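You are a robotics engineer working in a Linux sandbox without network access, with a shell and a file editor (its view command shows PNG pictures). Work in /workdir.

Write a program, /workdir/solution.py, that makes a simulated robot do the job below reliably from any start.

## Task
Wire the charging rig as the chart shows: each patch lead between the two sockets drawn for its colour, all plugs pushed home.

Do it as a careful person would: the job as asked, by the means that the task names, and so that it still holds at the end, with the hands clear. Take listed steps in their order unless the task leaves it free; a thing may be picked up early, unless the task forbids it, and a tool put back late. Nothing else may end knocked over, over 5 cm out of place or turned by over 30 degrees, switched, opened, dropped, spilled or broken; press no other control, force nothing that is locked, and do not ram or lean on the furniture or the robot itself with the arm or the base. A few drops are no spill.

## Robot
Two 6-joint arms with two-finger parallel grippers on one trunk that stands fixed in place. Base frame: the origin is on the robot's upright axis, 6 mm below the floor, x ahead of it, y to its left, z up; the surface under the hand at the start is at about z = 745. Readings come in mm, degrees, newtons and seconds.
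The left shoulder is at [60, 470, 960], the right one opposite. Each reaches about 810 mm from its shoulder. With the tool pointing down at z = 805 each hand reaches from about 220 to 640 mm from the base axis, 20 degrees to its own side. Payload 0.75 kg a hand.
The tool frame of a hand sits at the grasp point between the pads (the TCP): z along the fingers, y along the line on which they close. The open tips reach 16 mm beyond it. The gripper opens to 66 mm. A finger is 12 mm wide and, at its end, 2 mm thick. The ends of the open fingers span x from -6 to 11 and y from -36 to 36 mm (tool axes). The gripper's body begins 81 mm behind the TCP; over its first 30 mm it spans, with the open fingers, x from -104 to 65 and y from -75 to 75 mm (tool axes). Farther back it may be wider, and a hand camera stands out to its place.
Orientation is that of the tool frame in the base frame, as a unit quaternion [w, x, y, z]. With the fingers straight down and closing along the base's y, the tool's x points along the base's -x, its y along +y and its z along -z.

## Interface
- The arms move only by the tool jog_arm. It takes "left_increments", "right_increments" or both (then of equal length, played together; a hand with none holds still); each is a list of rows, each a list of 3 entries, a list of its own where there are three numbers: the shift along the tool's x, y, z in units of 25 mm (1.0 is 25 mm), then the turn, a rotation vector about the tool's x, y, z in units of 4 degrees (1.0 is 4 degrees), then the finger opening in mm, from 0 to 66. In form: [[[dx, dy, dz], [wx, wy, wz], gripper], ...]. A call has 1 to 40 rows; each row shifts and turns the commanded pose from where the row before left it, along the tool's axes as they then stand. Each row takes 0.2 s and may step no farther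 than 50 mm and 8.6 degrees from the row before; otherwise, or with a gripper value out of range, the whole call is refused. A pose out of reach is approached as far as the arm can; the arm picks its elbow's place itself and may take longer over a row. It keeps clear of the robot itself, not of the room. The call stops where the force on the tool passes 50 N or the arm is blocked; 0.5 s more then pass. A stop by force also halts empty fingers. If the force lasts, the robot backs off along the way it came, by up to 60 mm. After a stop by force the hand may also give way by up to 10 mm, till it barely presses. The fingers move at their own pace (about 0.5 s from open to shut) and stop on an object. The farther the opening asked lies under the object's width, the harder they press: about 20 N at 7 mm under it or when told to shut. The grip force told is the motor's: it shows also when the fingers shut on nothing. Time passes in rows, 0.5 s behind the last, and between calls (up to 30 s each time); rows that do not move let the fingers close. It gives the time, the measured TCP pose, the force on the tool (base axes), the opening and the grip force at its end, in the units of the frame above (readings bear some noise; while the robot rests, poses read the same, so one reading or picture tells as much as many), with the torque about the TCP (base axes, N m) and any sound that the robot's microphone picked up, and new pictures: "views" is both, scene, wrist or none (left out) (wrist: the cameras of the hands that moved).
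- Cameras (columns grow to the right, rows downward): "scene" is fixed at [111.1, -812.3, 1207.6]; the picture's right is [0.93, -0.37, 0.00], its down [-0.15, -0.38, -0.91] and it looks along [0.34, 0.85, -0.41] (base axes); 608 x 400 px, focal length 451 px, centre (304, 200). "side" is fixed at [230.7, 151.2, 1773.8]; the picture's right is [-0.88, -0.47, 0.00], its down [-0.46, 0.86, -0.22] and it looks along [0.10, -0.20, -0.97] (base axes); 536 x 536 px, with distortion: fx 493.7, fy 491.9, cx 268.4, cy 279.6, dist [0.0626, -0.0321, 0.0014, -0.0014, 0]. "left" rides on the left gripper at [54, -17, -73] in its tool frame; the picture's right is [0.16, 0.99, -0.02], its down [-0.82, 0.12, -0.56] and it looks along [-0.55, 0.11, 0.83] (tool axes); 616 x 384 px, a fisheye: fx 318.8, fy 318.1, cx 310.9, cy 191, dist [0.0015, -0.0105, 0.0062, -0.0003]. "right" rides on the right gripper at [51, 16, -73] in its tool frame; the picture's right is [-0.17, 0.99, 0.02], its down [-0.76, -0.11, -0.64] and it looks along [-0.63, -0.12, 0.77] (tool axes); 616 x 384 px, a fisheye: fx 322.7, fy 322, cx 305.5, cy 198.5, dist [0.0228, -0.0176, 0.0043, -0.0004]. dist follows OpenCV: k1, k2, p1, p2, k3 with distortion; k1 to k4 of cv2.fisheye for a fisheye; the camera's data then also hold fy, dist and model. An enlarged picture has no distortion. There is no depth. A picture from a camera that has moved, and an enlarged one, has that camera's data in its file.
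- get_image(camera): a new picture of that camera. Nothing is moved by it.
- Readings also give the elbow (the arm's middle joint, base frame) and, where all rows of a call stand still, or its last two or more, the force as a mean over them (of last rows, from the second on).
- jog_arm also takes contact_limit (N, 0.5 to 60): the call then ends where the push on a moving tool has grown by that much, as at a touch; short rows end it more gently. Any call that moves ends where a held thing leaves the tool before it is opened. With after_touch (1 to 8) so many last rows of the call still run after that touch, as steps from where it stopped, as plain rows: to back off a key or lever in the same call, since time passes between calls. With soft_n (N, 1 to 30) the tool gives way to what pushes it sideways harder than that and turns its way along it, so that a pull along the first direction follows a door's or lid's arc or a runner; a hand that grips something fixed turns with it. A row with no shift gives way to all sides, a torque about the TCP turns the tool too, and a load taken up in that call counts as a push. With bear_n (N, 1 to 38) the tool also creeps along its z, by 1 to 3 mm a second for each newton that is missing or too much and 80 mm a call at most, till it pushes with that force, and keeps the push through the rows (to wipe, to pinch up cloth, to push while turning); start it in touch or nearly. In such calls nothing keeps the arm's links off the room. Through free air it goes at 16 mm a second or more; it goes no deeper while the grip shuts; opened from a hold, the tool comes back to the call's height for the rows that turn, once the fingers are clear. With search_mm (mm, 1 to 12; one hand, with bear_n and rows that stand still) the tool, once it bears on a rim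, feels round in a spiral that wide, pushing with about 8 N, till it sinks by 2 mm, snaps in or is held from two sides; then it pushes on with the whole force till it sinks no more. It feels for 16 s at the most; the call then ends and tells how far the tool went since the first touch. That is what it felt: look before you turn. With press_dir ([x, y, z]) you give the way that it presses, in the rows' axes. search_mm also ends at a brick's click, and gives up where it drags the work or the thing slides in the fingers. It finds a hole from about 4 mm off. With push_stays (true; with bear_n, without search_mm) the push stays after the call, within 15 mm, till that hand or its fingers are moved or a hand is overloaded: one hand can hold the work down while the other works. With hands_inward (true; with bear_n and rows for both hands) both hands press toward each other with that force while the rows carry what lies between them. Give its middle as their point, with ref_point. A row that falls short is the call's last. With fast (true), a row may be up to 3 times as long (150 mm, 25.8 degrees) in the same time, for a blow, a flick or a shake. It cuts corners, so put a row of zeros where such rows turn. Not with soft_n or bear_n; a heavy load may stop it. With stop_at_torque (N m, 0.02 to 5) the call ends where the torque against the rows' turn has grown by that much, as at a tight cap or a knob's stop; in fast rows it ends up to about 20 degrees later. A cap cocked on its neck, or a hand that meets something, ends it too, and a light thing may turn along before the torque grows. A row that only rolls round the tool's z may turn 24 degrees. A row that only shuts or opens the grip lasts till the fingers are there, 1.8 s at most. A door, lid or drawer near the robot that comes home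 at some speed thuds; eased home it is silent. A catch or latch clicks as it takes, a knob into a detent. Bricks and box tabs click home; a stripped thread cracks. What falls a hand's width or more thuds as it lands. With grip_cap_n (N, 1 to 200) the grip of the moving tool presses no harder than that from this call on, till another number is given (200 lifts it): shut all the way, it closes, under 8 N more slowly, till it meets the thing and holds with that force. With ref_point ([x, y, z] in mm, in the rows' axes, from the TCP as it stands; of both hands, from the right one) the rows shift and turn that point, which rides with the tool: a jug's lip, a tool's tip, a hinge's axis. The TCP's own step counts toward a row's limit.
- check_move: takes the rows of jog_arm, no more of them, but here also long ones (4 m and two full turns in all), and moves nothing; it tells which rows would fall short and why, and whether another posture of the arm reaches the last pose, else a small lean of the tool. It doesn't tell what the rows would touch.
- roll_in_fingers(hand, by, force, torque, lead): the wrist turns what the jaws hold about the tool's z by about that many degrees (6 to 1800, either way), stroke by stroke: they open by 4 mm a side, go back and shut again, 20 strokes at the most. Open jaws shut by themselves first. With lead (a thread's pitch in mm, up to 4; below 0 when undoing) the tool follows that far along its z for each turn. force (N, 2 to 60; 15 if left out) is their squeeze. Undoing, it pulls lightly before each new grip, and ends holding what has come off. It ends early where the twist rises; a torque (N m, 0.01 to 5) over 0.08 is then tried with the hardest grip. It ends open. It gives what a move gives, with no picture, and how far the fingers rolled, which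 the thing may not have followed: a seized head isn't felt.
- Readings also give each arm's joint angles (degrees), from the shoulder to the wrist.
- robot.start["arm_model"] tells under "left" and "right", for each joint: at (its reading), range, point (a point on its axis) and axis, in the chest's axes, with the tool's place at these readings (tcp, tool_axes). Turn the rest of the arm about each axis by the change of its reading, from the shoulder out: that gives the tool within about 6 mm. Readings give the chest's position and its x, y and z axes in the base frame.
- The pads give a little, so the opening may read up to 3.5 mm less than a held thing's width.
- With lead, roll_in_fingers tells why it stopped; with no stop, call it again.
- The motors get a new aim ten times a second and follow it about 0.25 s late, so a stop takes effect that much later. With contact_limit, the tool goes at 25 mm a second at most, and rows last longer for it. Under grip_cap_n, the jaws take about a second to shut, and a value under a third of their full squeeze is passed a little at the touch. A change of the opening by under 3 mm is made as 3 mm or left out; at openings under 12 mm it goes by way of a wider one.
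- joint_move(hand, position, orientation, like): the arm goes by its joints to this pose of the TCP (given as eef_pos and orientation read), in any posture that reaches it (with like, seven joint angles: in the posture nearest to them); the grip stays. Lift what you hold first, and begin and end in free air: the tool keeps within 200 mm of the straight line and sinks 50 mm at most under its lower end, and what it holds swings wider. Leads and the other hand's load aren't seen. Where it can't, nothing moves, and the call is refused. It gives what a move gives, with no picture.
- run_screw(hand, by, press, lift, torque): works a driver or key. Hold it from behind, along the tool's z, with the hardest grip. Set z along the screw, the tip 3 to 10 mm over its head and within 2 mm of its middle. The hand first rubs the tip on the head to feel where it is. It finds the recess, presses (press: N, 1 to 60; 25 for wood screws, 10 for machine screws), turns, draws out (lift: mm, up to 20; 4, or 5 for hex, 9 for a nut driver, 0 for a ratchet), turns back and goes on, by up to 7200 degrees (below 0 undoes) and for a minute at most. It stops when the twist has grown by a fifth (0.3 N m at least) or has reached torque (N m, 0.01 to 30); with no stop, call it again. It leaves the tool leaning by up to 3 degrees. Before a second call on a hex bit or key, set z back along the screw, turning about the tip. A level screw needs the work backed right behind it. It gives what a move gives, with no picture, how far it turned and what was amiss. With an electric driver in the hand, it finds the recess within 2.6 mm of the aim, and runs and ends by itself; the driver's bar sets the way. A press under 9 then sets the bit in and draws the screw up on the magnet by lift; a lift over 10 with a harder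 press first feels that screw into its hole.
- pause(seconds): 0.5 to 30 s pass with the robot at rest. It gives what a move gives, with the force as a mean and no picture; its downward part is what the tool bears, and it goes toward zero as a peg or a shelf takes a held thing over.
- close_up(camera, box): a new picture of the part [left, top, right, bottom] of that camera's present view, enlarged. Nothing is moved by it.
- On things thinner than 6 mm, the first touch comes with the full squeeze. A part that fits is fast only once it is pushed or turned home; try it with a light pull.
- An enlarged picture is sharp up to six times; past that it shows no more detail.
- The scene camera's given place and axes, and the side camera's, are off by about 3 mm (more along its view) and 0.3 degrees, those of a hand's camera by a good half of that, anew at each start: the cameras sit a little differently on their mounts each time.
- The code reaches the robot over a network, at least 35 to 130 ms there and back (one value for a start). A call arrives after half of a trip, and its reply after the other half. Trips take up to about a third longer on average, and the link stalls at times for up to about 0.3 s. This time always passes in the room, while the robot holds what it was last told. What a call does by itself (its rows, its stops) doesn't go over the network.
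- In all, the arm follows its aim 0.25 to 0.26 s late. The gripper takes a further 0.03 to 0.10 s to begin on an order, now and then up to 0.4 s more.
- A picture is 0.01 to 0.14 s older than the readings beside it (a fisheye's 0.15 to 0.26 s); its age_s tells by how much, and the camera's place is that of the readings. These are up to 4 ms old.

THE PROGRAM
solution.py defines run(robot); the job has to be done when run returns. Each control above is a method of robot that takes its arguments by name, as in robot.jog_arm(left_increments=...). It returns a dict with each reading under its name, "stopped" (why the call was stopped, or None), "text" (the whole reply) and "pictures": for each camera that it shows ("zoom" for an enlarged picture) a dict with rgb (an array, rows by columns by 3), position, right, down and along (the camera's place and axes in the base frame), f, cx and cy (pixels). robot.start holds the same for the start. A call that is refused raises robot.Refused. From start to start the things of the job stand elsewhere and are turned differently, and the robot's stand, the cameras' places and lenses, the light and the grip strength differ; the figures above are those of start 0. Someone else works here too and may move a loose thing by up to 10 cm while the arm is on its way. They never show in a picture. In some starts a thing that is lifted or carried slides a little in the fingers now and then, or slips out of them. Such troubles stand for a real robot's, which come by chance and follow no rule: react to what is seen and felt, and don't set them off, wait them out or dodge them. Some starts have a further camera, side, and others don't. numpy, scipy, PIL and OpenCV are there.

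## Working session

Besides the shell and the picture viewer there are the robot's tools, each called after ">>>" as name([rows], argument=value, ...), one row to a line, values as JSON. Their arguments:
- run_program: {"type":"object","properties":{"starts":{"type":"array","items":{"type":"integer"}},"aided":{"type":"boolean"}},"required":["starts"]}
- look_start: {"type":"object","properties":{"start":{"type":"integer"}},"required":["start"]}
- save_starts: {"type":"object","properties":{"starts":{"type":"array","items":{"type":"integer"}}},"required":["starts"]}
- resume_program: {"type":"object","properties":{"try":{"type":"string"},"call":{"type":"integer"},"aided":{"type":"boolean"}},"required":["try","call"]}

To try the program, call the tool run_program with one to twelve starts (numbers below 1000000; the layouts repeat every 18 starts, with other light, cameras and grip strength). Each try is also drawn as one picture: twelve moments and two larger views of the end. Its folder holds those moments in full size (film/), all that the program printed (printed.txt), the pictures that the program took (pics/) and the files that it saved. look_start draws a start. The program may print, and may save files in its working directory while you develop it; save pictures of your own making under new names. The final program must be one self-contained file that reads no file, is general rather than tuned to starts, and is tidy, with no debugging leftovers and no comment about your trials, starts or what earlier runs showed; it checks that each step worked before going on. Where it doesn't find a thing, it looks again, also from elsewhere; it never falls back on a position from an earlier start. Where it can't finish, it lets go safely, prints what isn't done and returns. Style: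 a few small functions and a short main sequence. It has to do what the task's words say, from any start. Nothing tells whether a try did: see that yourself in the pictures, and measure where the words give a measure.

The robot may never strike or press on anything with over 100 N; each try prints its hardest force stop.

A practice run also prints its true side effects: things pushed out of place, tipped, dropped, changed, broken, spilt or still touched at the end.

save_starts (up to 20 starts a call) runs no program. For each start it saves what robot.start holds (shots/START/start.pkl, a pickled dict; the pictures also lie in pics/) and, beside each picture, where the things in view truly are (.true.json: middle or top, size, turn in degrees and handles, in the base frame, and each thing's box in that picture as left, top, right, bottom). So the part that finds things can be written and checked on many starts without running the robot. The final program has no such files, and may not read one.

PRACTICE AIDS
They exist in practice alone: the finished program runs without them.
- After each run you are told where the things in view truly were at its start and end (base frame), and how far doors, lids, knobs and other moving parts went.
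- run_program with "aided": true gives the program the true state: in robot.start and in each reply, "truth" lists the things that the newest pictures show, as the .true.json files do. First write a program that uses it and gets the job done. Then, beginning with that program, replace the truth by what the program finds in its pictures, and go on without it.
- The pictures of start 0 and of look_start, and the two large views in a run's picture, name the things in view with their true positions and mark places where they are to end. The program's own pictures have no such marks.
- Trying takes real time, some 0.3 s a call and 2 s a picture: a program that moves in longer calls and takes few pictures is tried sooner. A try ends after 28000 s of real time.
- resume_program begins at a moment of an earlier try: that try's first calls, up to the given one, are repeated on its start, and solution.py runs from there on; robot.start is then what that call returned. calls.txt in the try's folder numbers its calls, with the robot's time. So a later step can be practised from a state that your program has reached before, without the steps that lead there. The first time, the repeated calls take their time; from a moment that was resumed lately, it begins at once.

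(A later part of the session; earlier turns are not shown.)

>>> run_program(starts=[200,201,202,203,204,206,207,209,210,211,214,215])

```text
start 200: the program ran to its end; ended at 1410 s after 831 calls; force stops 0; side effects: none; picture: runs/029_start200/film.png
truly, at the start (base frame, mm): red patch lead middle [330.0, 246.0, 746.0]; red patch plug middle [430.0, 221.0, 749.0], turned -118.0 degrees; red patch plug middle [405.0, 176.0, 749.0], turned -119.0 degrees; yellow patch lead middle [300.0, 326.0, 746.0]; yellow patch plug middle [380.0, 396.0, 749.0], turned -63.0 degrees; yellow patch plug middle [404.0, 349.0, 749.0], turned -63.0 degrees; purple patch lead middle [323.0, -103.0, 745.0]; purple patch plug middle [402.0, -38.0, 749.0], turned -65.0 degrees; purple patch plug middle [424.0, -85.0, 749.0], turned -65.0 degrees; black patch lead middle [320.0, 131.0, 745.0]; black patch plug middle [424.0, 108.0, 749.0], turned -117.0 degrees; black patch plug middle [400.0, 61.0, 749.0], turned -117.0 degrees; blue patch lead middle [287.0, -280.0, 767.0]; blue patch plug middle [384.0, -300.0, 750.0], turned 171.0 degrees; blue patch plug middle [368.0, -323.0, 749.0], turned 146.0 degrees; green patch lead middle [313.0, -190.0, 745.0]
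truly, at the end (base frame, mm): red patch lead middle [381.0, 227.0, 775.0]; red patch plug middle [442.0, 325.0, 787.0], turned -89.0 degrees; red patch plug middle [444.0, 213.0, 787.0], turned -90.0 degrees; yellow patch lead middle [365.0, 188.0, 774.0]; yellow patch plug middle [443.0, 283.0, 787.0], turned -89.0 degrees; yellow patch plug middle [445.0, 83.0, 787.0], turned 90.0 degrees; purple patch lead middle [352.0, -23.0, 767.0]; purple patch plug middle [445.0, 34.0, 787.0], turned -89.0 degrees; purple patch plug middle [447.0, -77.0, 787.0], turned -90.0 degrees; black patch lead middle [348.0, 62.0, 765.0]; black patch plug middle [444.0, 156.0, 787.0], turned -89.0 degrees; black patch plug middle [446.0, -33.0, 787.0], turned -90.0 degrees; blue patch lead middle [354.0, -177.0, 769.0]; blue patch plug middle [447.0, -122.0, 787.0], turned -78.0 degrees; blue patch plug middle [448.0, -233.0, 787.0], turned -89.0 degrees; green patch lead middle [354.0, -223.0, 768.0]

start 201: the program ran to its end; ended at 1259 s after 680 calls; force stops 0; side effects: none; picture: runs/029_start201/film.png
truly, at the start (base frame, mm): red patch lead middle [391.0, 199.0, 741.0]; red patch plug middle [477.0, 252.0, 745.0], turned -73.0 degrees; red patch plug middle [492.0, 202.0, 745.0], turned -73.0 degrees; yellow patch lead middle [305.0, 278.0, 741.0]; yellow patch plug middle [383.0, 349.0, 745.0], turned -61.0 degrees; yellow patch plug middle [407.0, 304.0, 745.0], turned -61.0 degrees; purple patch lead middle [383.0, -91.0, 741.0]; purple patch plug middle [442.0, -16.0, 745.0], turned -60.0 degrees; purple patch plug middle [482.0, -54.0, 745.0], turned -54.0 degrees; black patch lead middle [354.0, 24.0, 741.0]; black patch plug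 middle [421.0, 106.0, 745.0], turned -54.0 degrees; black patch plug middle [452.0, 64.0, 745.0], turned -54.0 degrees; blue patch lead middle [405.0, -334.0, 741.0]; blue patch plug middle [490.0, -280.0, 745.0], turned -72.0 degrees; blue patch plug middle [506.0, -330.0, 745.0], turned -72.0 degrees; green patch lead middle [388.0, -128.0, 744.0]
truly, at the end (base frame, mm): red patch lead middle [436.0, 257.0, 761.0]; red patch plug middle [526.0, 318.0, 781.0], turned -87.0 degrees; red patch plug middle [531.0, 205.0, 781.0], turned -87.0 degrees; yellow patch lead middle [438.0, 175.0, 762.0]; yellow patch plug middle [528.0, 278.0, 781.0], turned -87.0 degrees; yellow patch plug middle [538.0, 75.0, 781.0], turned -87.0 degrees; purple patch lead middle [450.0, -32.0, 762.0]; purple patch plug middle [540.0, 29.0, 781.0], turned -87.0 degrees; purple patch plug middle [545.0, -84.0, 781.0], turned -87.0 degrees; black patch lead middle [443.0, 55.0, 761.0]; black patch plug middle [534.0, 151.0, 781.0], turned -87.0 degrees; black patch plug middle [543.0, -42.0, 781.0], turned -88.0 degrees; blue patch lead middle [456.0, -189.0, 766.0]; blue patch plug middle [547.0, -127.0, 781.0], turned -87.0 degrees; blue patch plug middle [553.0, -240.0, 781.0], turned -87.0 degrees; green patch lead middle [461.0, -223.0, 762.0]

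start 202: the program ran to its end; ended at 1120 s after 622 calls; force stops 0; side effects: none; picture: runs/029_start202/film.png
truly, at the start (base frame, mm): red patch lead middle [303.0, 146.0, 746.0]; red patch plug middle [379.0, 215.0, 750.0], turned -62.0 degrees; red patch plug middle [403.0, 169.0, 750.0], turned -62.0 degrees; yellow patch lead middle [301.0, 296.0, 744.0]; yellow patch plug middle [404.0, 320.0, 750.0], turned -91.0 degrees; yellow patch plug middle [403.0, 268.0, 750.0], turned -91.0 degrees; purple patch lead middle [428.0, -48.0, 747.0]; purple patch plug middle [531.0, -45.0, 750.0], turned -103.0 degrees; purple patch plug middle [519.0, -96.0, 750.0], turned -103.0 degrees; black patch lead middle [362.0, 50.0, 747.0]; black patch plug middle [460.0, 93.0, 750.0], turned -81.0 degrees; black patch plug middle [469.0, 41.0, 750.0], turned -81.0 degrees; blue patch lead middle [423.0, -275.0, 747.0]; blue patch plug middle [524.0, -291.0, 750.0], turned -114.0 degrees; blue patch plug middle [503.0, -338.0, 750.0], turned -114.0 degrees; green patch lead middle [369.0, -214.0, 748.0]
truly, at the end (base frame, mm): red patch lead middle [464.0, 245.0, 773.0]; red patch plug middle [556.0, 319.0, 789.0], turned -91.0 degrees; red patch plug middle [553.0, 206.0, 789.0], turned -91.0 degrees; yellow patch lead middle [474.0, 205.0, 776.0]; yellow patch plug middle [555.0, 276.0, 789.0], turned -91.0 degrees; yellow patch plug middle [550.0, 76.0, 789.0], turned -92.0 degrees; purple patch lead middle [453.0, -25.0, 772.0]; purple patch plug middle [549.0, 27.0, 789.0], turned -91.0 degrees; purple patch plug middle [547.0, -84.0, 789.0], turned -91.0 degrees; black patch lead middle [466.0, 89.0, 784.0]; black patch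 plug middle [552.0, 149.0, 789.0], turned -92.0 degrees; black patch plug middle [548.0, -39.0, 789.0], turned -92.0 degrees; blue patch lead middle [449.0, -182.0, 771.0]; blue patch plug middle [546.0, -129.0, 789.0], turned -91.0 degrees; blue patch plug middle [543.0, -240.0, 789.0], turned -91.0 degrees; green patch lead middle [455.0, -219.0, 764.0]

start 203: the program ran to its end; ended at 1086 s after 594 calls; force stops 0; side effects: none; picture: runs/029_start203/film.png
truly, at the start (base frame, mm): red patch lead middle [376.0, 189.0, 744.0]; red patch plug middle [452.0, 258.0, 747.0], turned -62.0 degrees; red patch plug middle [475.0, 212.0, 747.0], turned -61.0 degrees; yellow patch lead middle [290.0, 322.0, 744.0]; yellow patch plug middle [375.0, 386.0, 747.0], turned -67.0 degrees; yellow patch plug middle [395.0, 339.0, 747.0], turned -67.0 degrees; purple patch lead middle [381.0, -66.0, 744.0]; purple patch plug middle [454.0, 4.0, 747.0], turned -61.0 degrees; purple patch plug middle [479.0, -42.0, 747.0], turned -61.0 degrees; black patch lead middle [307.0, 78.0, 744.0]; black patch plug middle [399.0, 110.0, 747.0], turned -84.0 degrees; black patch plug middle [420.0, 61.0, 747.0], turned -94.0 degrees; blue patch lead middle [294.0, -218.0, 745.0]; blue patch plug middle [396.0, -210.0, 747.0], turned -99.0 degrees; blue patch plug middle [387.0, -257.0, 747.0], turned -100.0 degrees; green patch lead middle [368.0, -162.0, 744.0]
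truly, at the end (base frame, mm): red patch lead middle [393.0, 284.0, 765.0]; red patch plug middle [482.0, 358.0, 785.0], turned -87.0 degrees; red patch plug middle [486.0, 245.0, 785.0], turned -88.0 degrees; yellow patch lead middle [396.0, 231.0, 767.0]; yellow patch plug middle [483.0, 317.0, 785.0], turned -88.0 degrees; yellow patch plug middle [491.0, 116.0, 785.0], turned -88.0 degrees; purple patch lead middle [403.0, 8.0, 765.0]; purple patch plug middle [493.0, 68.0, 785.0], turned -88.0 degrees; purple patch plug middle [498.0, -44.0, 785.0], turned -88.0 degrees; black patch lead middle [399.0, 88.0, 765.0]; black patch plug middle [488.0, 190.0, 785.0], turned -88.0 degrees; black patch plug middle [496.0, -1.0, 785.0], turned -88.0 degrees; blue patch lead middle [413.0, -166.0, 763.0]; blue patch plug middle [499.0, -88.0, 785.0], turned -87.0 degrees; blue patch plug middle [504.0, -200.0, 785.0], turned -88.0 degrees; green patch lead middle [411.0, -184.0, 765.0]

start 204: the program ran to its end; ended at 1840 s after 1017 calls; force stops 0; side effects: none; picture: runs/029_start204/film.png
truly, at the start (base frame, mm): red patch lead middle [324.0, 104.0, 744.0]; red patch plug middle [407.0, 164.0, 747.0], turned -68.0 degrees; red patch plug middle [425.0, 115.0, 747.0], turned -68.0 degrees; yellow patch lead middle [375.0, 255.0, 744.0]; yellow patch plug middle [480.0, 262.0, 747.0], turned -100.0 degrees; yellow patch plug middle [471.0, 211.0, 747.0], turned -100.0 degrees; purple patch lead middle [434.0, -88.0, 744.0]; purple patch plug middle [535.0, -73.0, 747.0], turned -96.0 degrees; purple patch plug middle [529.0, -125.0, 747.0], turned -96.0 degrees; black patch lead middle [351.0, 45.0, 744.0]; black patch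 plug middle [458.0, 51.0, 747.0], turned -101.0 degrees; black patch plug middle [447.0, 0.0, 747.0], turned -101.0 degrees; blue patch lead middle [361.0, -366.0, 744.0]; blue patch plug middle [437.0, -297.0, 747.0], turned -63.0 degrees; blue patch plug middle [460.0, -343.0, 747.0], turned -63.0 degrees; green patch lead middle [439.0, -250.0, 744.0]
truly, at the end (base frame, mm): red patch lead middle [442.0, 219.0, 753.0]; red patch plug middle [558.0, 269.0, 785.0], turned -91.0 degrees; red patch plug middle [473.0, 115.0, 763.0], turned -82.0 degrees; yellow patch lead middle [461.0, 135.0, 766.0]; yellow patch plug middle [557.0, 227.0, 785.0], turned -90.0 degrees; yellow patch plug middle [556.0, 26.0, 785.0], turned -91.0 degrees; purple patch lead middle [462.0, -77.0, 765.0]; purple patch plug middle [556.0, -22.0, 785.0], turned -90.0 degrees; purple patch plug middle [555.0, -134.0, 785.0], turned -91.0 degrees; black patch lead middle [476.0, 43.0, 769.0]; black patch plug middle [557.0, 100.0, 785.0], turned -91.0 degrees; black patch plug middle [555.0, -91.0, 785.0], turned -89.0 degrees; blue patch lead middle [460.0, -234.0, 767.0]; blue patch plug middle [555.0, -178.0, 785.0], turned -90.0 degrees; blue patch plug middle [554.0, -290.0, 785.0], turned -90.0 degrees; green patch lead middle [460.0, -279.0, 768.0]
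The wiring is not done: a move was cut short

start 206: the program ran to its end; ended at 1278 s after 728 calls; force stops 2, the hardest at 50 N; side effects: none; picture: runs/029_start206/film.png
truly, at the start (base frame, mm): red patch lead middle [340.0, 157.0, 747.0]; red patch plug middle [434.0, 202.0, 749.0], turned -78.0 degrees; red patch plug middle [442.0, 149.0, 749.0], turned -79.0 degrees; yellow patch lead middle [444.0, 318.0, 746.0]; yellow patch plug middle [539.0, 366.0, 749.0], turned -77.0 degrees; yellow patch plug middle [551.0, 315.0, 749.0], turned -77.0 degrees; purple patch lead middle [368.0, -17.0, 746.0]; purple patch plug middle [465.0, -48.0, 749.0], turned -122.0 degrees; purple patch plug middle [437.0, -92.0, 749.0], turned -122.0 degrees; black patch lead middle [383.0, 93.0, 746.0]; black patch plug middle [491.0, 94.0, 749.0], turned -104.0 degrees; black patch plug middle [479.0, 43.0, 749.0], turned -103.0 degrees; blue patch lead middle [322.0, -272.0, 747.0]; blue patch plug middle [414.0, -224.0, 750.0], turned -76.0 degrees; blue patch plug middle [425.0, -276.0, 749.0], turned -77.0 degrees; green patch lead middle [390.0, -234.0, 746.0]
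truly, at the end (base frame, mm): red patch lead middle [476.0, 251.0, 764.0]; red patch plug middle [574.0, 305.0, 788.0], turned -96.0 degrees; red patch plug middle [562.0, 193.0, 788.0], turned -96.0 degrees; yellow patch lead middle [463.0, 177.0, 770.0]; yellow patch plug middle [570.0, 262.0, 788.0], turned -96.0 degrees; yellow patch plug middle [548.0, 64.0, 788.0], turned -96.0 degrees; purple patch lead middle [442.0, -29.0, 770.0]; purple patch plug middle [542.0, 15.0, 788.0], turned -96.0 degrees; purple patch plug middle [530.0, -95.0, 788.0], turned -96.0 degrees; black patch lead middle [448.0, 54.0, 770.0]; black patch plug middle [556.0, 136.0, 789.0], turned -96.0 degrees; black patch plug middle [535.0, -50.0, 788.0], turned -97.0 degrees; blue patch lead middle [424.0, -184.0, 771.0]; blue patch plug middle [525.0, -140.0, 788.0], turned -96.0 degrees; blue patch plug middle [513.0, -250.0, 788.0], turned -96.0 degrees; green patch lead middle [420.0, -232.0, 769.0]

start 207: the program ran to its end; ended at 1247 s after 702 calls; force stops 0; side effects: none; picture: runs/029_start207/film.png
truly, at the start (base frame, mm): red patch lead middle [297.0, 370.0, 751.0]; red patch plug middle [397.0, 349.0, 754.0], turned -117.0 degrees; red patch plug middle [373.0, 302.0, 754.0], turned -117.0 degrees; yellow patch lead middle [349.0, 454.0, 751.0]; yellow patch plug middle [451.0, 483.0, 754.0], turned -88.0 degrees; yellow patch plug middle [453.0, 431.0, 754.0], turned -88.0 degrees; purple patch lead middle [332.0, -14.0, 751.0]; purple patch plug middle [402.0, 52.0, 754.0], turned -67.0 degrees; purple patch plug middle [438.0, 8.0, 754.0], turned -63.0 degrees; black patch lead middle [296.0, 121.0, 751.0]; black patch plug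 middle [389.0, 172.0, 754.0], turned -76.0 degrees; black patch plug middle [402.0, 121.0, 754.0], turned -76.0 degrees; blue patch lead middle [323.0, -134.0, 751.0]; blue patch plug middle [422.0, -157.0, 754.0], turned -118.0 degrees; blue patch plug middle [397.0, -203.0, 754.0], turned -118.0 degrees; green patch lead middle [311.0, -50.0, 752.0]
truly, at the end (base frame, mm): red patch lead middle [375.0, 354.0, 781.0]; red patch plug middle [472.0, 411.0, 792.0], turned -92.0 degrees; red patch plug middle [467.0, 299.0, 792.0], turned -93.0 degrees; yellow patch lead middle [372.0, 272.0, 767.0]; yellow patch plug middle [471.0, 370.0, 792.0], turned -93.0 degrees; yellow patch plug middle [461.0, 169.0, 792.0], turned -93.0 degrees; purple patch lead middle [364.0, 63.0, 770.0]; purple patch plug middle [459.0, 121.0, 792.0], turned -92.0 degrees; purple patch plug middle [454.0, 9.0, 792.0], turned -93.0 degrees; black patch lead middle [365.0, 154.0, 768.0]; black patch plug middle [465.0, 243.0, 792.0], turned -92.0 degrees; black patch plug middle [456.0, 53.0, 792.0], turned -93.0 degrees; blue patch lead middle [355.0, -86.0, 773.0]; blue patch plug middle [452.0, -35.0, 792.0], turned -92.0 degrees; blue patch plug middle [447.0, -147.0, 792.0], turned -93.0 degrees; green patch lead middle [353.0, -131.0, 775.0]

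start 209: the program ran to its end; ended at 1267 s after 667 calls; force stops 0; side effects: none; picture: runs/029_start209/film.png
truly, at the start (base frame, mm): red patch lead middle [351.0, 244.0, 747.0]; red patch plug middle [431.0, 305.0, 750.0], turned -68.0 degrees; red patch plug middle [451.0, 257.0, 750.0], turned -68.0 degrees; yellow patch lead middle [354.0, 520.0, 747.0]; yellow patch plug middle [458.0, 506.0, 750.0], turned -112.0 degrees; yellow patch plug middle [439.0, 458.0, 750.0], turned -112.0 degrees; purple patch lead middle [371.0, 86.0, 747.0]; purple patch plug middle [471.0, 117.0, 750.0], turned -106.0 degrees; purple patch plug middle [457.0, 67.0, 750.0], turned -106.0 degrees; black patch lead middle [255.0, 183.0, 747.0]; black patch plug middle [358.0, 159.0, 750.0], turned -116.0 degrees; black patch plug middle [334.0, 113.0, 750.0], turned -118.0 degrees; blue patch lead middle [309.0, -172.0, 747.0]; blue patch plug middle [396.0, -122.0, 750.0], turned -75.0 degrees; blue patch plug middle [409.0, -172.0, 750.0], turned -75.0 degrees; green patch lead middle [313.0, -79.0, 747.0]
truly, at the end (base frame, mm): red patch lead middle [385.0, 367.0, 766.0]; red patch plug middle [472.0, 431.0, 787.0], turned -85.0 degrees; red patch plug middle [482.0, 318.0, 787.0], turned -85.0 degrees; yellow patch lead middle [392.0, 283.0, 765.0]; yellow patch plug middle [476.0, 391.0, 787.0], turned -85.0 degrees; yellow patch plug middle [493.0, 189.0, 787.0], turned -85.0 degrees; purple patch lead middle [416.0, 60.0, 766.0]; purple patch plug middle [497.0, 143.0, 787.0], turned -85.0 degrees; purple patch plug middle [507.0, 30.0, 787.0], turned -85.0 degrees; black patch lead middle [400.0, 176.0, 765.0]; black patch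 plug middle [487.0, 265.0, 787.0], turned -85.0 degrees; black patch plug middle [503.0, 71.0, 787.0], turned -85.0 degrees; blue patch lead middle [424.0, -78.0, 767.0]; blue patch plug middle [511.0, -12.0, 787.0], turned -85.0 degrees; blue patch plug middle [521.0, -126.0, 787.0], turned -85.0 degrees; green patch lead middle [427.0, -121.0, 769.0]

start 210: the program ran to its end; ended at 1563 s after 896 calls; force stops 0; side effects: none; picture: runs/029_start210/film.png
truly, at the start (base frame, mm): red patch lead middle [361.0, 145.0, 750.0]; red patch plug middle [425.0, 222.0, 753.0], turned -54.0 degrees; red patch plug middle [455.0, 180.0, 753.0], turned -54.0 degrees; yellow patch lead middle [374.0, 299.0, 750.0]; yellow patch plug middle [472.0, 335.0, 753.0], turned -84.0 degrees; yellow patch plug middle [478.0, 283.0, 753.0], turned -84.0 degrees; purple patch lead middle [350.0, -41.0, 752.0]; purple patch plug middle [448.0, -13.0, 753.0], turned -91.0 degrees; purple patch plug middle [445.0, -62.0, 753.0], turned -84.0 degrees; black patch lead middle [333.0, -22.0, 751.0]; black patch plug middle [386.0, 71.0, 753.0], turned -47.0 degrees; black patch plug middle [419.0, 33.0, 754.0], turned -44.0 degrees; blue patch lead middle [429.0, -293.0, 750.0]; blue patch plug middle [520.0, -252.0, 753.0], turned -81.0 degrees; blue patch plug middle [528.0, -303.0, 753.0], turned -81.0 degrees; green patch lead middle [433.0, -104.0, 750.0]
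truly, at the end (base frame, mm): red patch lead middle [422.0, 251.0, 769.0]; red patch plug middle [508.0, 317.0, 789.0], turned -84.0 degrees; red patch plug middle [520.0, 204.0, 789.0], turned -84.0 degrees; yellow patch lead middle [430.0, 169.0, 769.0]; yellow patch plug middle [512.0, 278.0, 789.0], turned -84.0 degrees; yellow patch plug middle [533.0, 75.0, 789.0], turned -85.0 degrees; purple patch lead middle [452.0, -37.0, 769.0]; purple patch plug middle [538.0, 30.0, 789.0], turned -84.0 degrees; purple patch plug middle [549.0, -84.0, 789.0], turned -84.0 degrees; black patch lead middle [472.0, 19.0, 770.0]; black patch plug middle [525.0, 152.0, 789.0], turned -84.0 degrees; black patch plug middle [545.0, -43.0, 789.0], turned 110.0 degrees; blue patch lead middle [480.0, -201.0, 766.0]; blue patch plug middle [553.0, -124.0, 789.0], turned -85.0 degrees; blue patch plug middle [565.0, -239.0, 789.0], turned -84.0 degrees; green patch lead middle [473.0, -242.0, 773.0]

start 211: the program ran to its end; ended at 1282 s after 689 calls; force stops 5, the hardest at 51 N; side effects: none; picture: runs/029_start211/film.png
truly, at the start (base frame, mm): red patch lead middle [333.0, 237.0, 746.0]; red patch plug middle [426.0, 276.0, 749.0], turned -82.0 degrees; red patch plug middle [433.0, 225.0, 749.0], turned -82.0 degrees; yellow patch lead middle [402.0, 482.0, 746.0]; yellow patch plug middle [500.0, 445.0, 749.0], turned -125.0 degrees; yellow patch plug middle [470.0, 402.0, 749.0], turned -125.0 degrees; purple patch lead middle [343.0, 53.0, 746.0]; purple patch plug middle [444.0, 63.0, 749.0], turned -99.0 degrees; purple patch plug middle [435.0, 12.0, 749.0], turned -99.0 degrees; black patch lead middle [260.0, 91.0, 746.0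]; black patch plug middle [356.0, 118.0, 749.0], turned -89.0 degrees; black patch plug middle [367.0, 69.0, 749.0], turned -90.0 degrees; blue patch lead middle [324.0, -221.0, 746.0]; blue patch plug middle [415.0, -178.0, 749.0], turned -79.0 degrees; blue patch plug middle [425.0, -229.0, 749.0], turned -79.0 degrees; green patch lead middle [340.0, -39.0, 746.0]
truly, at the end (base frame, mm): red patch lead middle [404.0, 327.0, 764.0]; red patch plug middle [496.0, 388.0, 786.0], turned -90.0 degrees; red patch plug middle [495.0, 275.0, 786.0], turned -90.0 degrees; yellow patch lead middle [400.0, 248.0, 767.0]; yellow patch plug middle [496.0, 348.0, 786.0], turned -90.0 degrees; yellow patch plug middle [494.0, 145.0, 786.0], turned -91.0 degrees; purple patch lead middle [401.0, 42.0, 766.0]; purple patch plug middle [494.0, 99.0, 786.0], turned -90.0 degrees; purple patch plug middle [493.0, -15.0, 786.0], turned -91.0 degrees; black patch lead middle [399.0, 126.0, 764.0]; black patch plug middle [495.0, 221.0, 786.0], turned -90.0 degrees; black patch plug middle [493.0, 27.0, 786.0], turned -90.0 degrees; blue patch lead middle [402.0, -105.0, 764.0]; blue patch plug middle [492.0, -57.0, 786.0], turned -90.0 degrees; blue patch plug middle [492.0, -171.0, 786.0], turned -91.0 degrees; green patch lead middle [401.0, -151.0, 763.0]

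start 214: the program ran to its end; ended at 1209 s after 640 calls; force stops 0; side effects: none; picture: runs/029_start214/film.png
truly, at the start (base frame, mm): red patch lead middle [293.0, 187.0, 744.0]; red patch plug middle [362.0, 260.0, 747.0], turned -58.0 degrees; red patch plug middle [389.0, 216.0, 747.0], turned -58.0 degrees; yellow patch lead middle [351.0, 370.0, 744.0]; yellow patch plug middle [435.0, 433.0, 747.0], turned -68.0 degrees; yellow patch plug middle [455.0, 384.0, 747.0], turned -68.0 degrees; purple patch lead middle [370.0, 2.0, 744.0]; purple patch plug middle [470.0, 8.0, 747.0], turned -102.0 degrees; purple patch plug middle [460.0, -43.0, 747.0], turned -102.0 degrees; black patch lead middle [368.0, 154.0, 744.0]; black patch plug middle [472.0, 188.0, 747.0], turned -117.0 degrees; black patch plug middle [448.0, 142.0, 747.0], turned -117.0 degrees; blue patch lead middle [263.0, -164.0, 743.0]; blue patch plug middle [361.0, -142.0, 747.0], turned -92.0 degrees; blue patch plug middle [359.0, -194.0, 748.0], turned -92.0 degrees; green patch lead middle [373.0, -196.0, 744.0]
truly, at the end (base frame, mm): red patch lead middle [397.0, 297.0, 764.0]; red patch plug middle [485.0, 361.0, 784.0], turned -86.0 degrees; red patch plug middle [492.0, 248.0, 783.0], turned -86.0 degrees; yellow patch lead middle [400.0, 214.0, 767.0]; yellow patch plug middle [488.0, 321.0, 783.0], turned -86.0 degrees; yellow patch plug middle [500.0, 118.0, 783.0], turned -87.0 degrees; purple patch lead middle [415.0, 21.0, 766.0]; purple patch plug middle [503.0, 73.0, 783.0], turned -86.0 degrees; purple patch plug middle [510.0, -41.0, 783.0], turned -87.0 degrees; black patch lead middle [415.0, 68.0, 764.0]; black patch plug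 middle [495.0, 195.0, 784.0], turned -86.0 degrees; black patch plug middle [507.0, 0.0, 783.0], turned -87.0 degrees; blue patch lead middle [427.0, -158.0, 763.0]; blue patch plug middle [513.0, -83.0, 783.0], turned -86.0 degrees; blue patch plug middle [520.0, -197.0, 783.0], turned -86.0 degrees; green patch lead middle [429.0, -178.0, 764.0]

start 215: the program ran to its end; ended at 1195 s after 651 calls; force stops 0; side effects: none; picture: runs/029_start215/film.png
truly, at the start (base frame, mm): red patch lead middle [362.0, 126.0, 744.0]; red patch plug middle [446.0, 185.0, 746.0], turned -70.0 degrees; red patch plug middle [464.0, 136.0, 746.0], turned -70.0 degrees; yellow patch lead middle [302.0, 231.0, 743.0]; yellow patch plug middle [391.0, 290.0, 746.0], turned -71.0 degrees; yellow patch plug middle [408.0, 241.0, 746.0], turned -71.0 degrees; purple patch lead middle [409.0, -149.0, 744.0]; purple patch plug middle [490.0, -87.0, 746.0], turned -66.0 degrees; purple patch plug middle [509.0, -134.0, 746.0], turned -67.0 degrees; black patch lead middle [336.0, 52.0, 744.0]; black patch plug middle [442.0, 34.0, 746.0], turned -114.0 degrees; black patch plug middle [421.0, -14.0, 746.0], turned -114.0 degrees; blue patch lead middle [425.0, -292.0, 743.0]; blue patch plug middle [525.0, -269.0, 746.0], turned -92.0 degrees; blue patch plug middle [524.0, -321.0, 746.0], turned -92.0 degrees; green patch lead middle [419.0, -215.0, 744.0]
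truly, at the end (base frame, mm): red patch lead middle [431.0, 186.0, 765.0]; red patch plug middle [508.0, 277.0, 785.0], turned -83.0 degrees; red patch plug middle [521.0, 165.0, 785.0], turned -83.0 degrees; yellow patch lead middle [428.0, 132.0, 764.0]; yellow patch plug middle [513.0, 234.0, 785.0], turned -83.0 degrees; yellow patch plug middle [536.0, 36.0, 785.0], turned -84.0 degrees; purple patch lead middle [483.0, -116.0, 768.0]; purple patch plug middle [541.0, -14.0, 785.0], turned -83.0 degrees; purple patch plug middle [554.0, -124.0, 785.0], turned -83.0 degrees; black patch lead middle [450.0, 36.0, 768.0]; black patch plug middle [527.0, 108.0, 785.0], turned -84.0 degrees; black patch plug middle [549.0, -79.0, 785.0], turned -83.0 degrees; blue patch lead middle [474.0, -232.0, 761.0]; blue patch plug middle [559.0, -168.0, 785.0], turned -83.0 degrees; blue patch plug middle [572.0, -278.0, 785.0], turned -84.0 degrees; green patch lead middle [488.0, -255.0, 765.0]
```

```bash
cd /workdir && wc -l src/*.py && cat build.sh && cat src/a_core.py
```

```text
  304 src/a_core.py
   88 src/b_calib.py
  169 src/c_rig.py
  110 src/d_plug.py
   80 src/e_fit.py
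  193 src/f_plan.py
  341 src/g_main.py
   88 src/z_dev.py
 1373 total
#!/bin/bash
# build.sh [experiment.py]: development build with the recorder
cd /workdir; cat src/[a-y]_*.py $1 src/z_dev.py > solution.py; python -m py_compile solution.py
python lint.py solution.py
"""Wire the charging rig as its chart shows, working from the cameras on the two hands.

Lengths are in mm and poses are 4x4 matrices in the base frame. A plug's frame lies in the middle
of its body's front face, x along the pin. A socket's frame is that of a plug that is home in it.
"""
import contextlib
import itertools

import cv2
import numpy as np
from scipy import ndimage, sparse
from scipy.optimize import least_squares, linear_sum_assignment
from scipy.sparse.csgraph import connected_components
from scipy.sparse.linalg import spsolve
from scipy.spatial import cKDTree
from scipy.spatial.transform import Rotation

OPEN = 66
BENCH = 745
CARRY = 68
CORD = 300
PIN = 17
ROUNDS = 40
INKS = {"red": (0.9, 0.2, 0.2), "yellow": (1.0, 0.85, 0.15), "black": (0.1, 0.1, 0.1),
        "purple": (0.65, 0.25, 0.8), "blue": (0.2, 0.45, 0.9), "green": (0.15, 0.65, 0.3)}
JOINTS = [0, 1, 3, 4, 5, 6]
STIFFNESS = np.array([140, 500, 350, 70, 350, 12]) * 1000


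class Trouble(Exception):
    """A step did not work."""


class NoPlug(Trouble):
    """What looked like a plug may be none."""


# ---------------------------------------------------------------- geometry

def frame(place=(0, 0, 0), axes=np.eye(3)):
    pose = np.eye(4)
    pose[:3, :3], pose[:3, 3] = axes, place
    return pose


def turn(order, *degrees):
    angles = degrees if len(degrees) > 1 else degrees[0]
    return frame(axes=Rotation.from_euler(order, angles, degrees=True).as_matrix())


def shift(x=0, y=0, z=0):
    return frame((x, y, z))


def inverse(pose):
    return frame(-pose[:3, 3] @ pose[:3, :3], pose[:3, :3].T)


def apply(pose, points):
    return np.asarray(points) @ pose[:3, :3].T + pose[:3, 3]


def unit(vectors):
    return vectors / np.linalg.norm(vectors, axis=-1, keepdims=True)


def nudged(pose, step):
    """The pose after a shift and a turn about its own origin, both in base axes."""
    return frame(pose[:3, 3] + step[:3], Rotation.from_rotvec(step[3:]).as_matrix() @ pose[:3, :3])


def step_between(start, end):
    spin = Rotation.from_matrix(end[:3, :3] @ start[:3, :3].T).as_rotvec()
    return np.r_[end[:3, 3] - start[:3, 3], spin]


def line(start, end, stride=30, swing=6):
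    """Evenly spaced poses from just after start up to end."""
    step = step_between(start, end)
    count = int(max(np.linalg.norm(step[:3]) / stride, np.degrees(np.linalg.norm(step[3:])) / swing)) + 1
    return [nudged(start, step * (k + 1) / count) for k in range(count)]


def hand_down(tilt, yaw=0, roll=0):
    """The tool pointing down, its fingers tilted forward by so many degrees."""
    return turn("ZXY", yaw, roll, 180 - tilt)


def heading(pose):
    return np.degrees(np.arctan2(pose[1, 0], pose[0, 0]))


def grid(xs, ys, zs):
    return np.stack(np.meshgrid(xs, ys, zs, indexing="ij"), -1).squeeze()


# ---------------------------------------------------------------- arms

class Arm:
    """One arm: its kinematics, the errors of its readings, and moves that allow for both."""

    def __init__(self, robot, name):
        model = robot.start["arm_model"][name]
        chest = np.array(robot.start["chest position"])
        self.robot, self.name, self.side = robot, name, 1 if name == "left" else -1
        self.zero = np.radians(model["at"])[JOINTS]
        self.limits = np.radians(model["range"])[JOINTS]
        self.axes = unit(np.array(model["axis"])[JOINTS])
        self.pivots = np.array(model["point"])[JOINTS] + chest
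        self.tool = frame(model["tcp"] + chest, Rotation.from_matrix(np.transpose(model["tool_axes"])).as_matrix())
        self.offsets = np.zeros(6)
        self.mount = np.zeros(6)
        self.lag = np.zeros((2, 6))
        self.opening = OPEN
        self.joints = self.zero
        self.read(robot.start)
        self.command = self.forward(self.joints)[0]
        self.eye = View(self, robot.start["pictures"][name])

    def forward(self, joints):
        """The tool's pose and Jacobian at these joint angles."""
        pose, axes, pivots = np.eye(4), [], []
        turns = Rotation.from_rotvec(self.axes * (joints - self.zero)[:, None]).as_matrix()
        for axis, pivot, spin in zip(self.axes, self.pivots, turns):
            axes.append(pose[:3, :3] @ axis)
            pivots.append(apply(pose, pivot))
            pose = pose @ frame(pivot - spin @ pivot, spin)
        pose = pose @ self.tool
        return pose, np.hstack([np.cross(axes, pose[:3, 3] - pivots), axes]).T

    def solve(self, goal, joints):
        """Joint angles near the given ones that put the tool at the goal, or None."""
        for _ in range(25):
            pose, jacobian = self.forward(joints)
            error = step_between(pose, goal)
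            if np.abs(error).max() < 1e-4:
                return joints
            joints = joints + np.linalg.lstsq(jacobian, error, rcond=None)[0].clip(-0.3, 0.3)
        return None

    def ease(self, goal):
        """By how many degrees a pose stays clear of the arm's limits, full stretch and straight wrist."""
        joints = self.solve(goal, self.zero)
        if joints is None:
            return -180
        room = np.degrees(np.abs(self.limits - joints[:, None]).min()) * np.all(joints == joints.clip(*self.limits.T))
        _, _, elbow, twist, wrist, _ = np.degrees(np.minimum(joints, joints - self.offsets))
        return min(2 * room - 10, elbow - 32, wrist - 9, (90 - abs(twist)) / 2)

    def read(self, reply):
        w, x, y, z = reply[self.name + "_orientation"]
        pose = frame(reply[self.name + "_eef_pos"], Rotation.from_quat([x, y, z, w]).as_matrix())
        told = np.radians(reply[self.name + "_joint angles"])[JOINTS]
        exact = self.solve(pose, told)
        self.joints = told if exact is None else exact
        self.gap = reply[self.name + "_opening"]
        self.force = np.array(reply[self.name + "_ft_force"])
        self.heard = reply.get("heard") or ""
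        self.stopped = reply.get("stopped")

    @property
    def pose(self):
        """Where the tool truly is."""
        return self.forward(self.joints + self.offsets)[0]

    def commands(self, goals, stride, force=(0, 0, 0)):
        """Commands that take the tool straight through the goals while it presses with a force.

        Each joint is led by its lag, and by as much as it gives under that force.
        """
        joints, pose, commands = self.joints + self.offsets, self.pose, []
        lead = force @ self.forward(joints)[1][:3] / STIFFNESS - self.offsets
        for goal in goals:
            for pose in line(pose, goal, stride, max(stride / 5, 2)):
                before, joints = joints, self.solve(pose, joints)
                if joints is None:
                    raise Trouble("the %s hand cannot reach there" % self.name)
                self.falling = (joints < before).astype(int)
                for part in np.linspace(before, joints, 2 + int(np.abs(joints - before).max() / 0.2))[1:]:
                    commands.append(self.forward(part + lead + self.lag[self.falling, range(6)])[0])
        return commands

    def learn_lag(self):
        wanted = self.solve(self.command, self.joints)
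        if wanted is not None:
            lag = self.lag[self.falling, range(6)]
            self.lag[self.falling, range(6)] = (lag + (wanted - self.joints).clip(-0.04, 0.04)) / 2

    def rows(self, commands):
        rows = []
        for command in commands:
            for pose in line(self.command, command, 49, 8.4):
                step = step_between(np.eye(4), inverse(self.command) @ pose)
                rows.append([(step[:3] / 25).tolist(), (np.degrees(step[3:]) / 4).tolist(), self.opening])
                self.command = pose
        return rows


def jog(commands, rest=2):
    """Send each arm along its list of commands; True if they got to the end."""
    rows = {arm: arm.rows(path) for arm, path in commands.items()}
    length = max(map(len, rows.values())) + rest
    for arm, own in rows.items():
        own += [[[0, 0, 0], [0, 0, 0], arm.opening]] * (length - len(own))
    for first in range(0, length, 40):
        reply = arm.robot.jog_arm(**{arm.name + "_increments": own[first:first + 40] for arm, own in rows.items()})
        for arm in rows:
            arm.read(reply)
        if reply["stopped"] or "out of reach" in reply["text"]:
            for arm in rows:
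                arm.command = arm.forward(arm.joints)[0]
            return False
    return True


def move_together(goals, stride=30):
    """Move through free air along the goals given for each arm."""
    if not jog({arm: arm.commands(own, stride) for arm, own in goals.items()}):
        raise Trouble("a move was cut short")
    for arm in goals:
        arm.learn_lag()


def move(arm, *goals, stride=30):
    move_together({arm: goals}, stride)


def relax(arm):
    """Stop pressing on whatever the hand touches."""
    jog({arm: line(arm.command, arm.forward(arm.joints + arm.lag.mean(0))[0], 10)})


def set_fingers(arm, opening):
    arm.opening = opening
    jog({arm: []}, rest=4)


# ---------------------------------------------------------------- pictures

class View:
    """A picture from a hand's camera, placed by the arm's present calibration."""

    def __init__(self, arm, picture):
        axes = np.transpose([picture["right"], picture["down"], picture["along"]])
        told = frame(picture["position"], Rotation.from_matrix(axes).as_matrix())
        self.arm, self.joints, self.gap, self.rgb = arm, arm.joints, arm.gap, picture["rgb"]
        self.told_in_tool = inverse(arm.forward(arm.joints)[0]) @ told
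        self.focal = np.array([picture["f"], picture.get("fy", picture["f"])])
        self.centre = np.array([picture["cx"], picture["cy"]]) - 0.5
        self.lens = np.r_[picture["dist"][::-1], 1] if picture.get("model") == "fisheye" else None
        self.place()

    def place(self):
        self.tool, jacobian = self.arm.forward(self.joints + self.arm.offsets)
        self.in_tool = nudged(self.told_in_tool, self.arm.mount)
        self.pose = self.tool @ self.in_tool
        jacobian[:3] += np.cross(jacobian[3:].T, self.pose[:3, 3] - self.tool[:3, 3]).T
        self.sensitivity = np.hstack([jacobian, np.kron(np.eye(2), self.tool[:3, :3])])

    def project(self, points):
        local = apply(inverse(self.pose), points)
        if self.lens is None:
            return self.centre + self.focal * local[..., :2] / np.maximum(local[..., 2:], 1e-3)
        radius = np.linalg.norm(local[..., :2], axis=-1, keepdims=True) + 1e-9
        angle = np.minimum(np.arctan2(radius, local[..., 2:]), 1.4)
        return self.centre + self.focal * local[..., :2] / radius * angle * np.polyval(self.lens, angle ** 2)

    def sample(self, points, *images):
        """The images' values where a grid of points shows in the picture."""
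        pixels = np.vstack([self.project(rows).clip(-9, 9999).astype(np.float32) for rows in np.array_split(points, 8)])
        return [cv2.remap(image, pixels, None, cv2.INTER_LINEAR) for image in images]

    def clear(self, margin=1.5, fingers=(-1, 1)):
        """A mask of the pixels that the hand's own fingers leave free."""
        mask = np.ones(self.rgb.shape[:2], np.uint8)
        for side, (a, b) in itertools.product(fingers, zip(FINGER, FINGER[1:])):
            corners = np.vstack([grid([x0 - margin, x1 + margin], side * (self.gap / 2 + np.r_[y0 - margin, y1 + margin]),
                                      [z + margin]).reshape(-1, 3) for z, x0, x1, y0, y1 in (a, b)])
            points = np.linspace(corners[:, None], corners[None], 5).reshape(-1, 3)
            cv2.fillConvexPoly(mask, cv2.convexHull(self.project(apply(self.tool, points)).clip(-9999, 9999).astype(np.int32)), 0)
        if self.lens is not None:
            rows, columns = np.indices(mask.shape)
            mask[np.hypot(columns - self.centre[0], rows - self.centre[1]) > self.focal[0]] = 0
        return mask


# Sections through a finger: z, then its span in x and, from the pad outward, in y.
FINGER = [(16, -1, 11, 0, 3), (3, -6, 14, 0, 8), (-17, -13, 18, 2, 18), (-37, -21, 22, 4, 27), (-50, -27, 31, 5, 30), (-80, -22, 22, 5, 30)]


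def look(arm):
    reply = arm.robot.get_image(camera=arm.name)
    return View(arm, reply["pictures"][arm.name])


def close_up(arm, point, radius=35):
    """An enlarged picture of what lies round a point."""
    point = apply(arm.eye.tool @ inverse(arm.pose), point)
    half = radius * arm.eye.focal[0] / np.linalg.norm(point - arm.eye.pose[:3, 3])
    pixel, size = arm.eye.project(point), np.array(arm.eye.rgb.shape[1::-1])
    if (pixel < 10).any() or (pixel > size - 10).any():
        raise Trouble("the plug is out of the camera's view")
    box = np.r_[np.maximum(pixel - half, 0), np.minimum(pixel + half, size)].astype(int)
    return View(arm, arm.robot.close_up(camera=arm.name, box=box.tolist())["pictures"]["zoom"])
```

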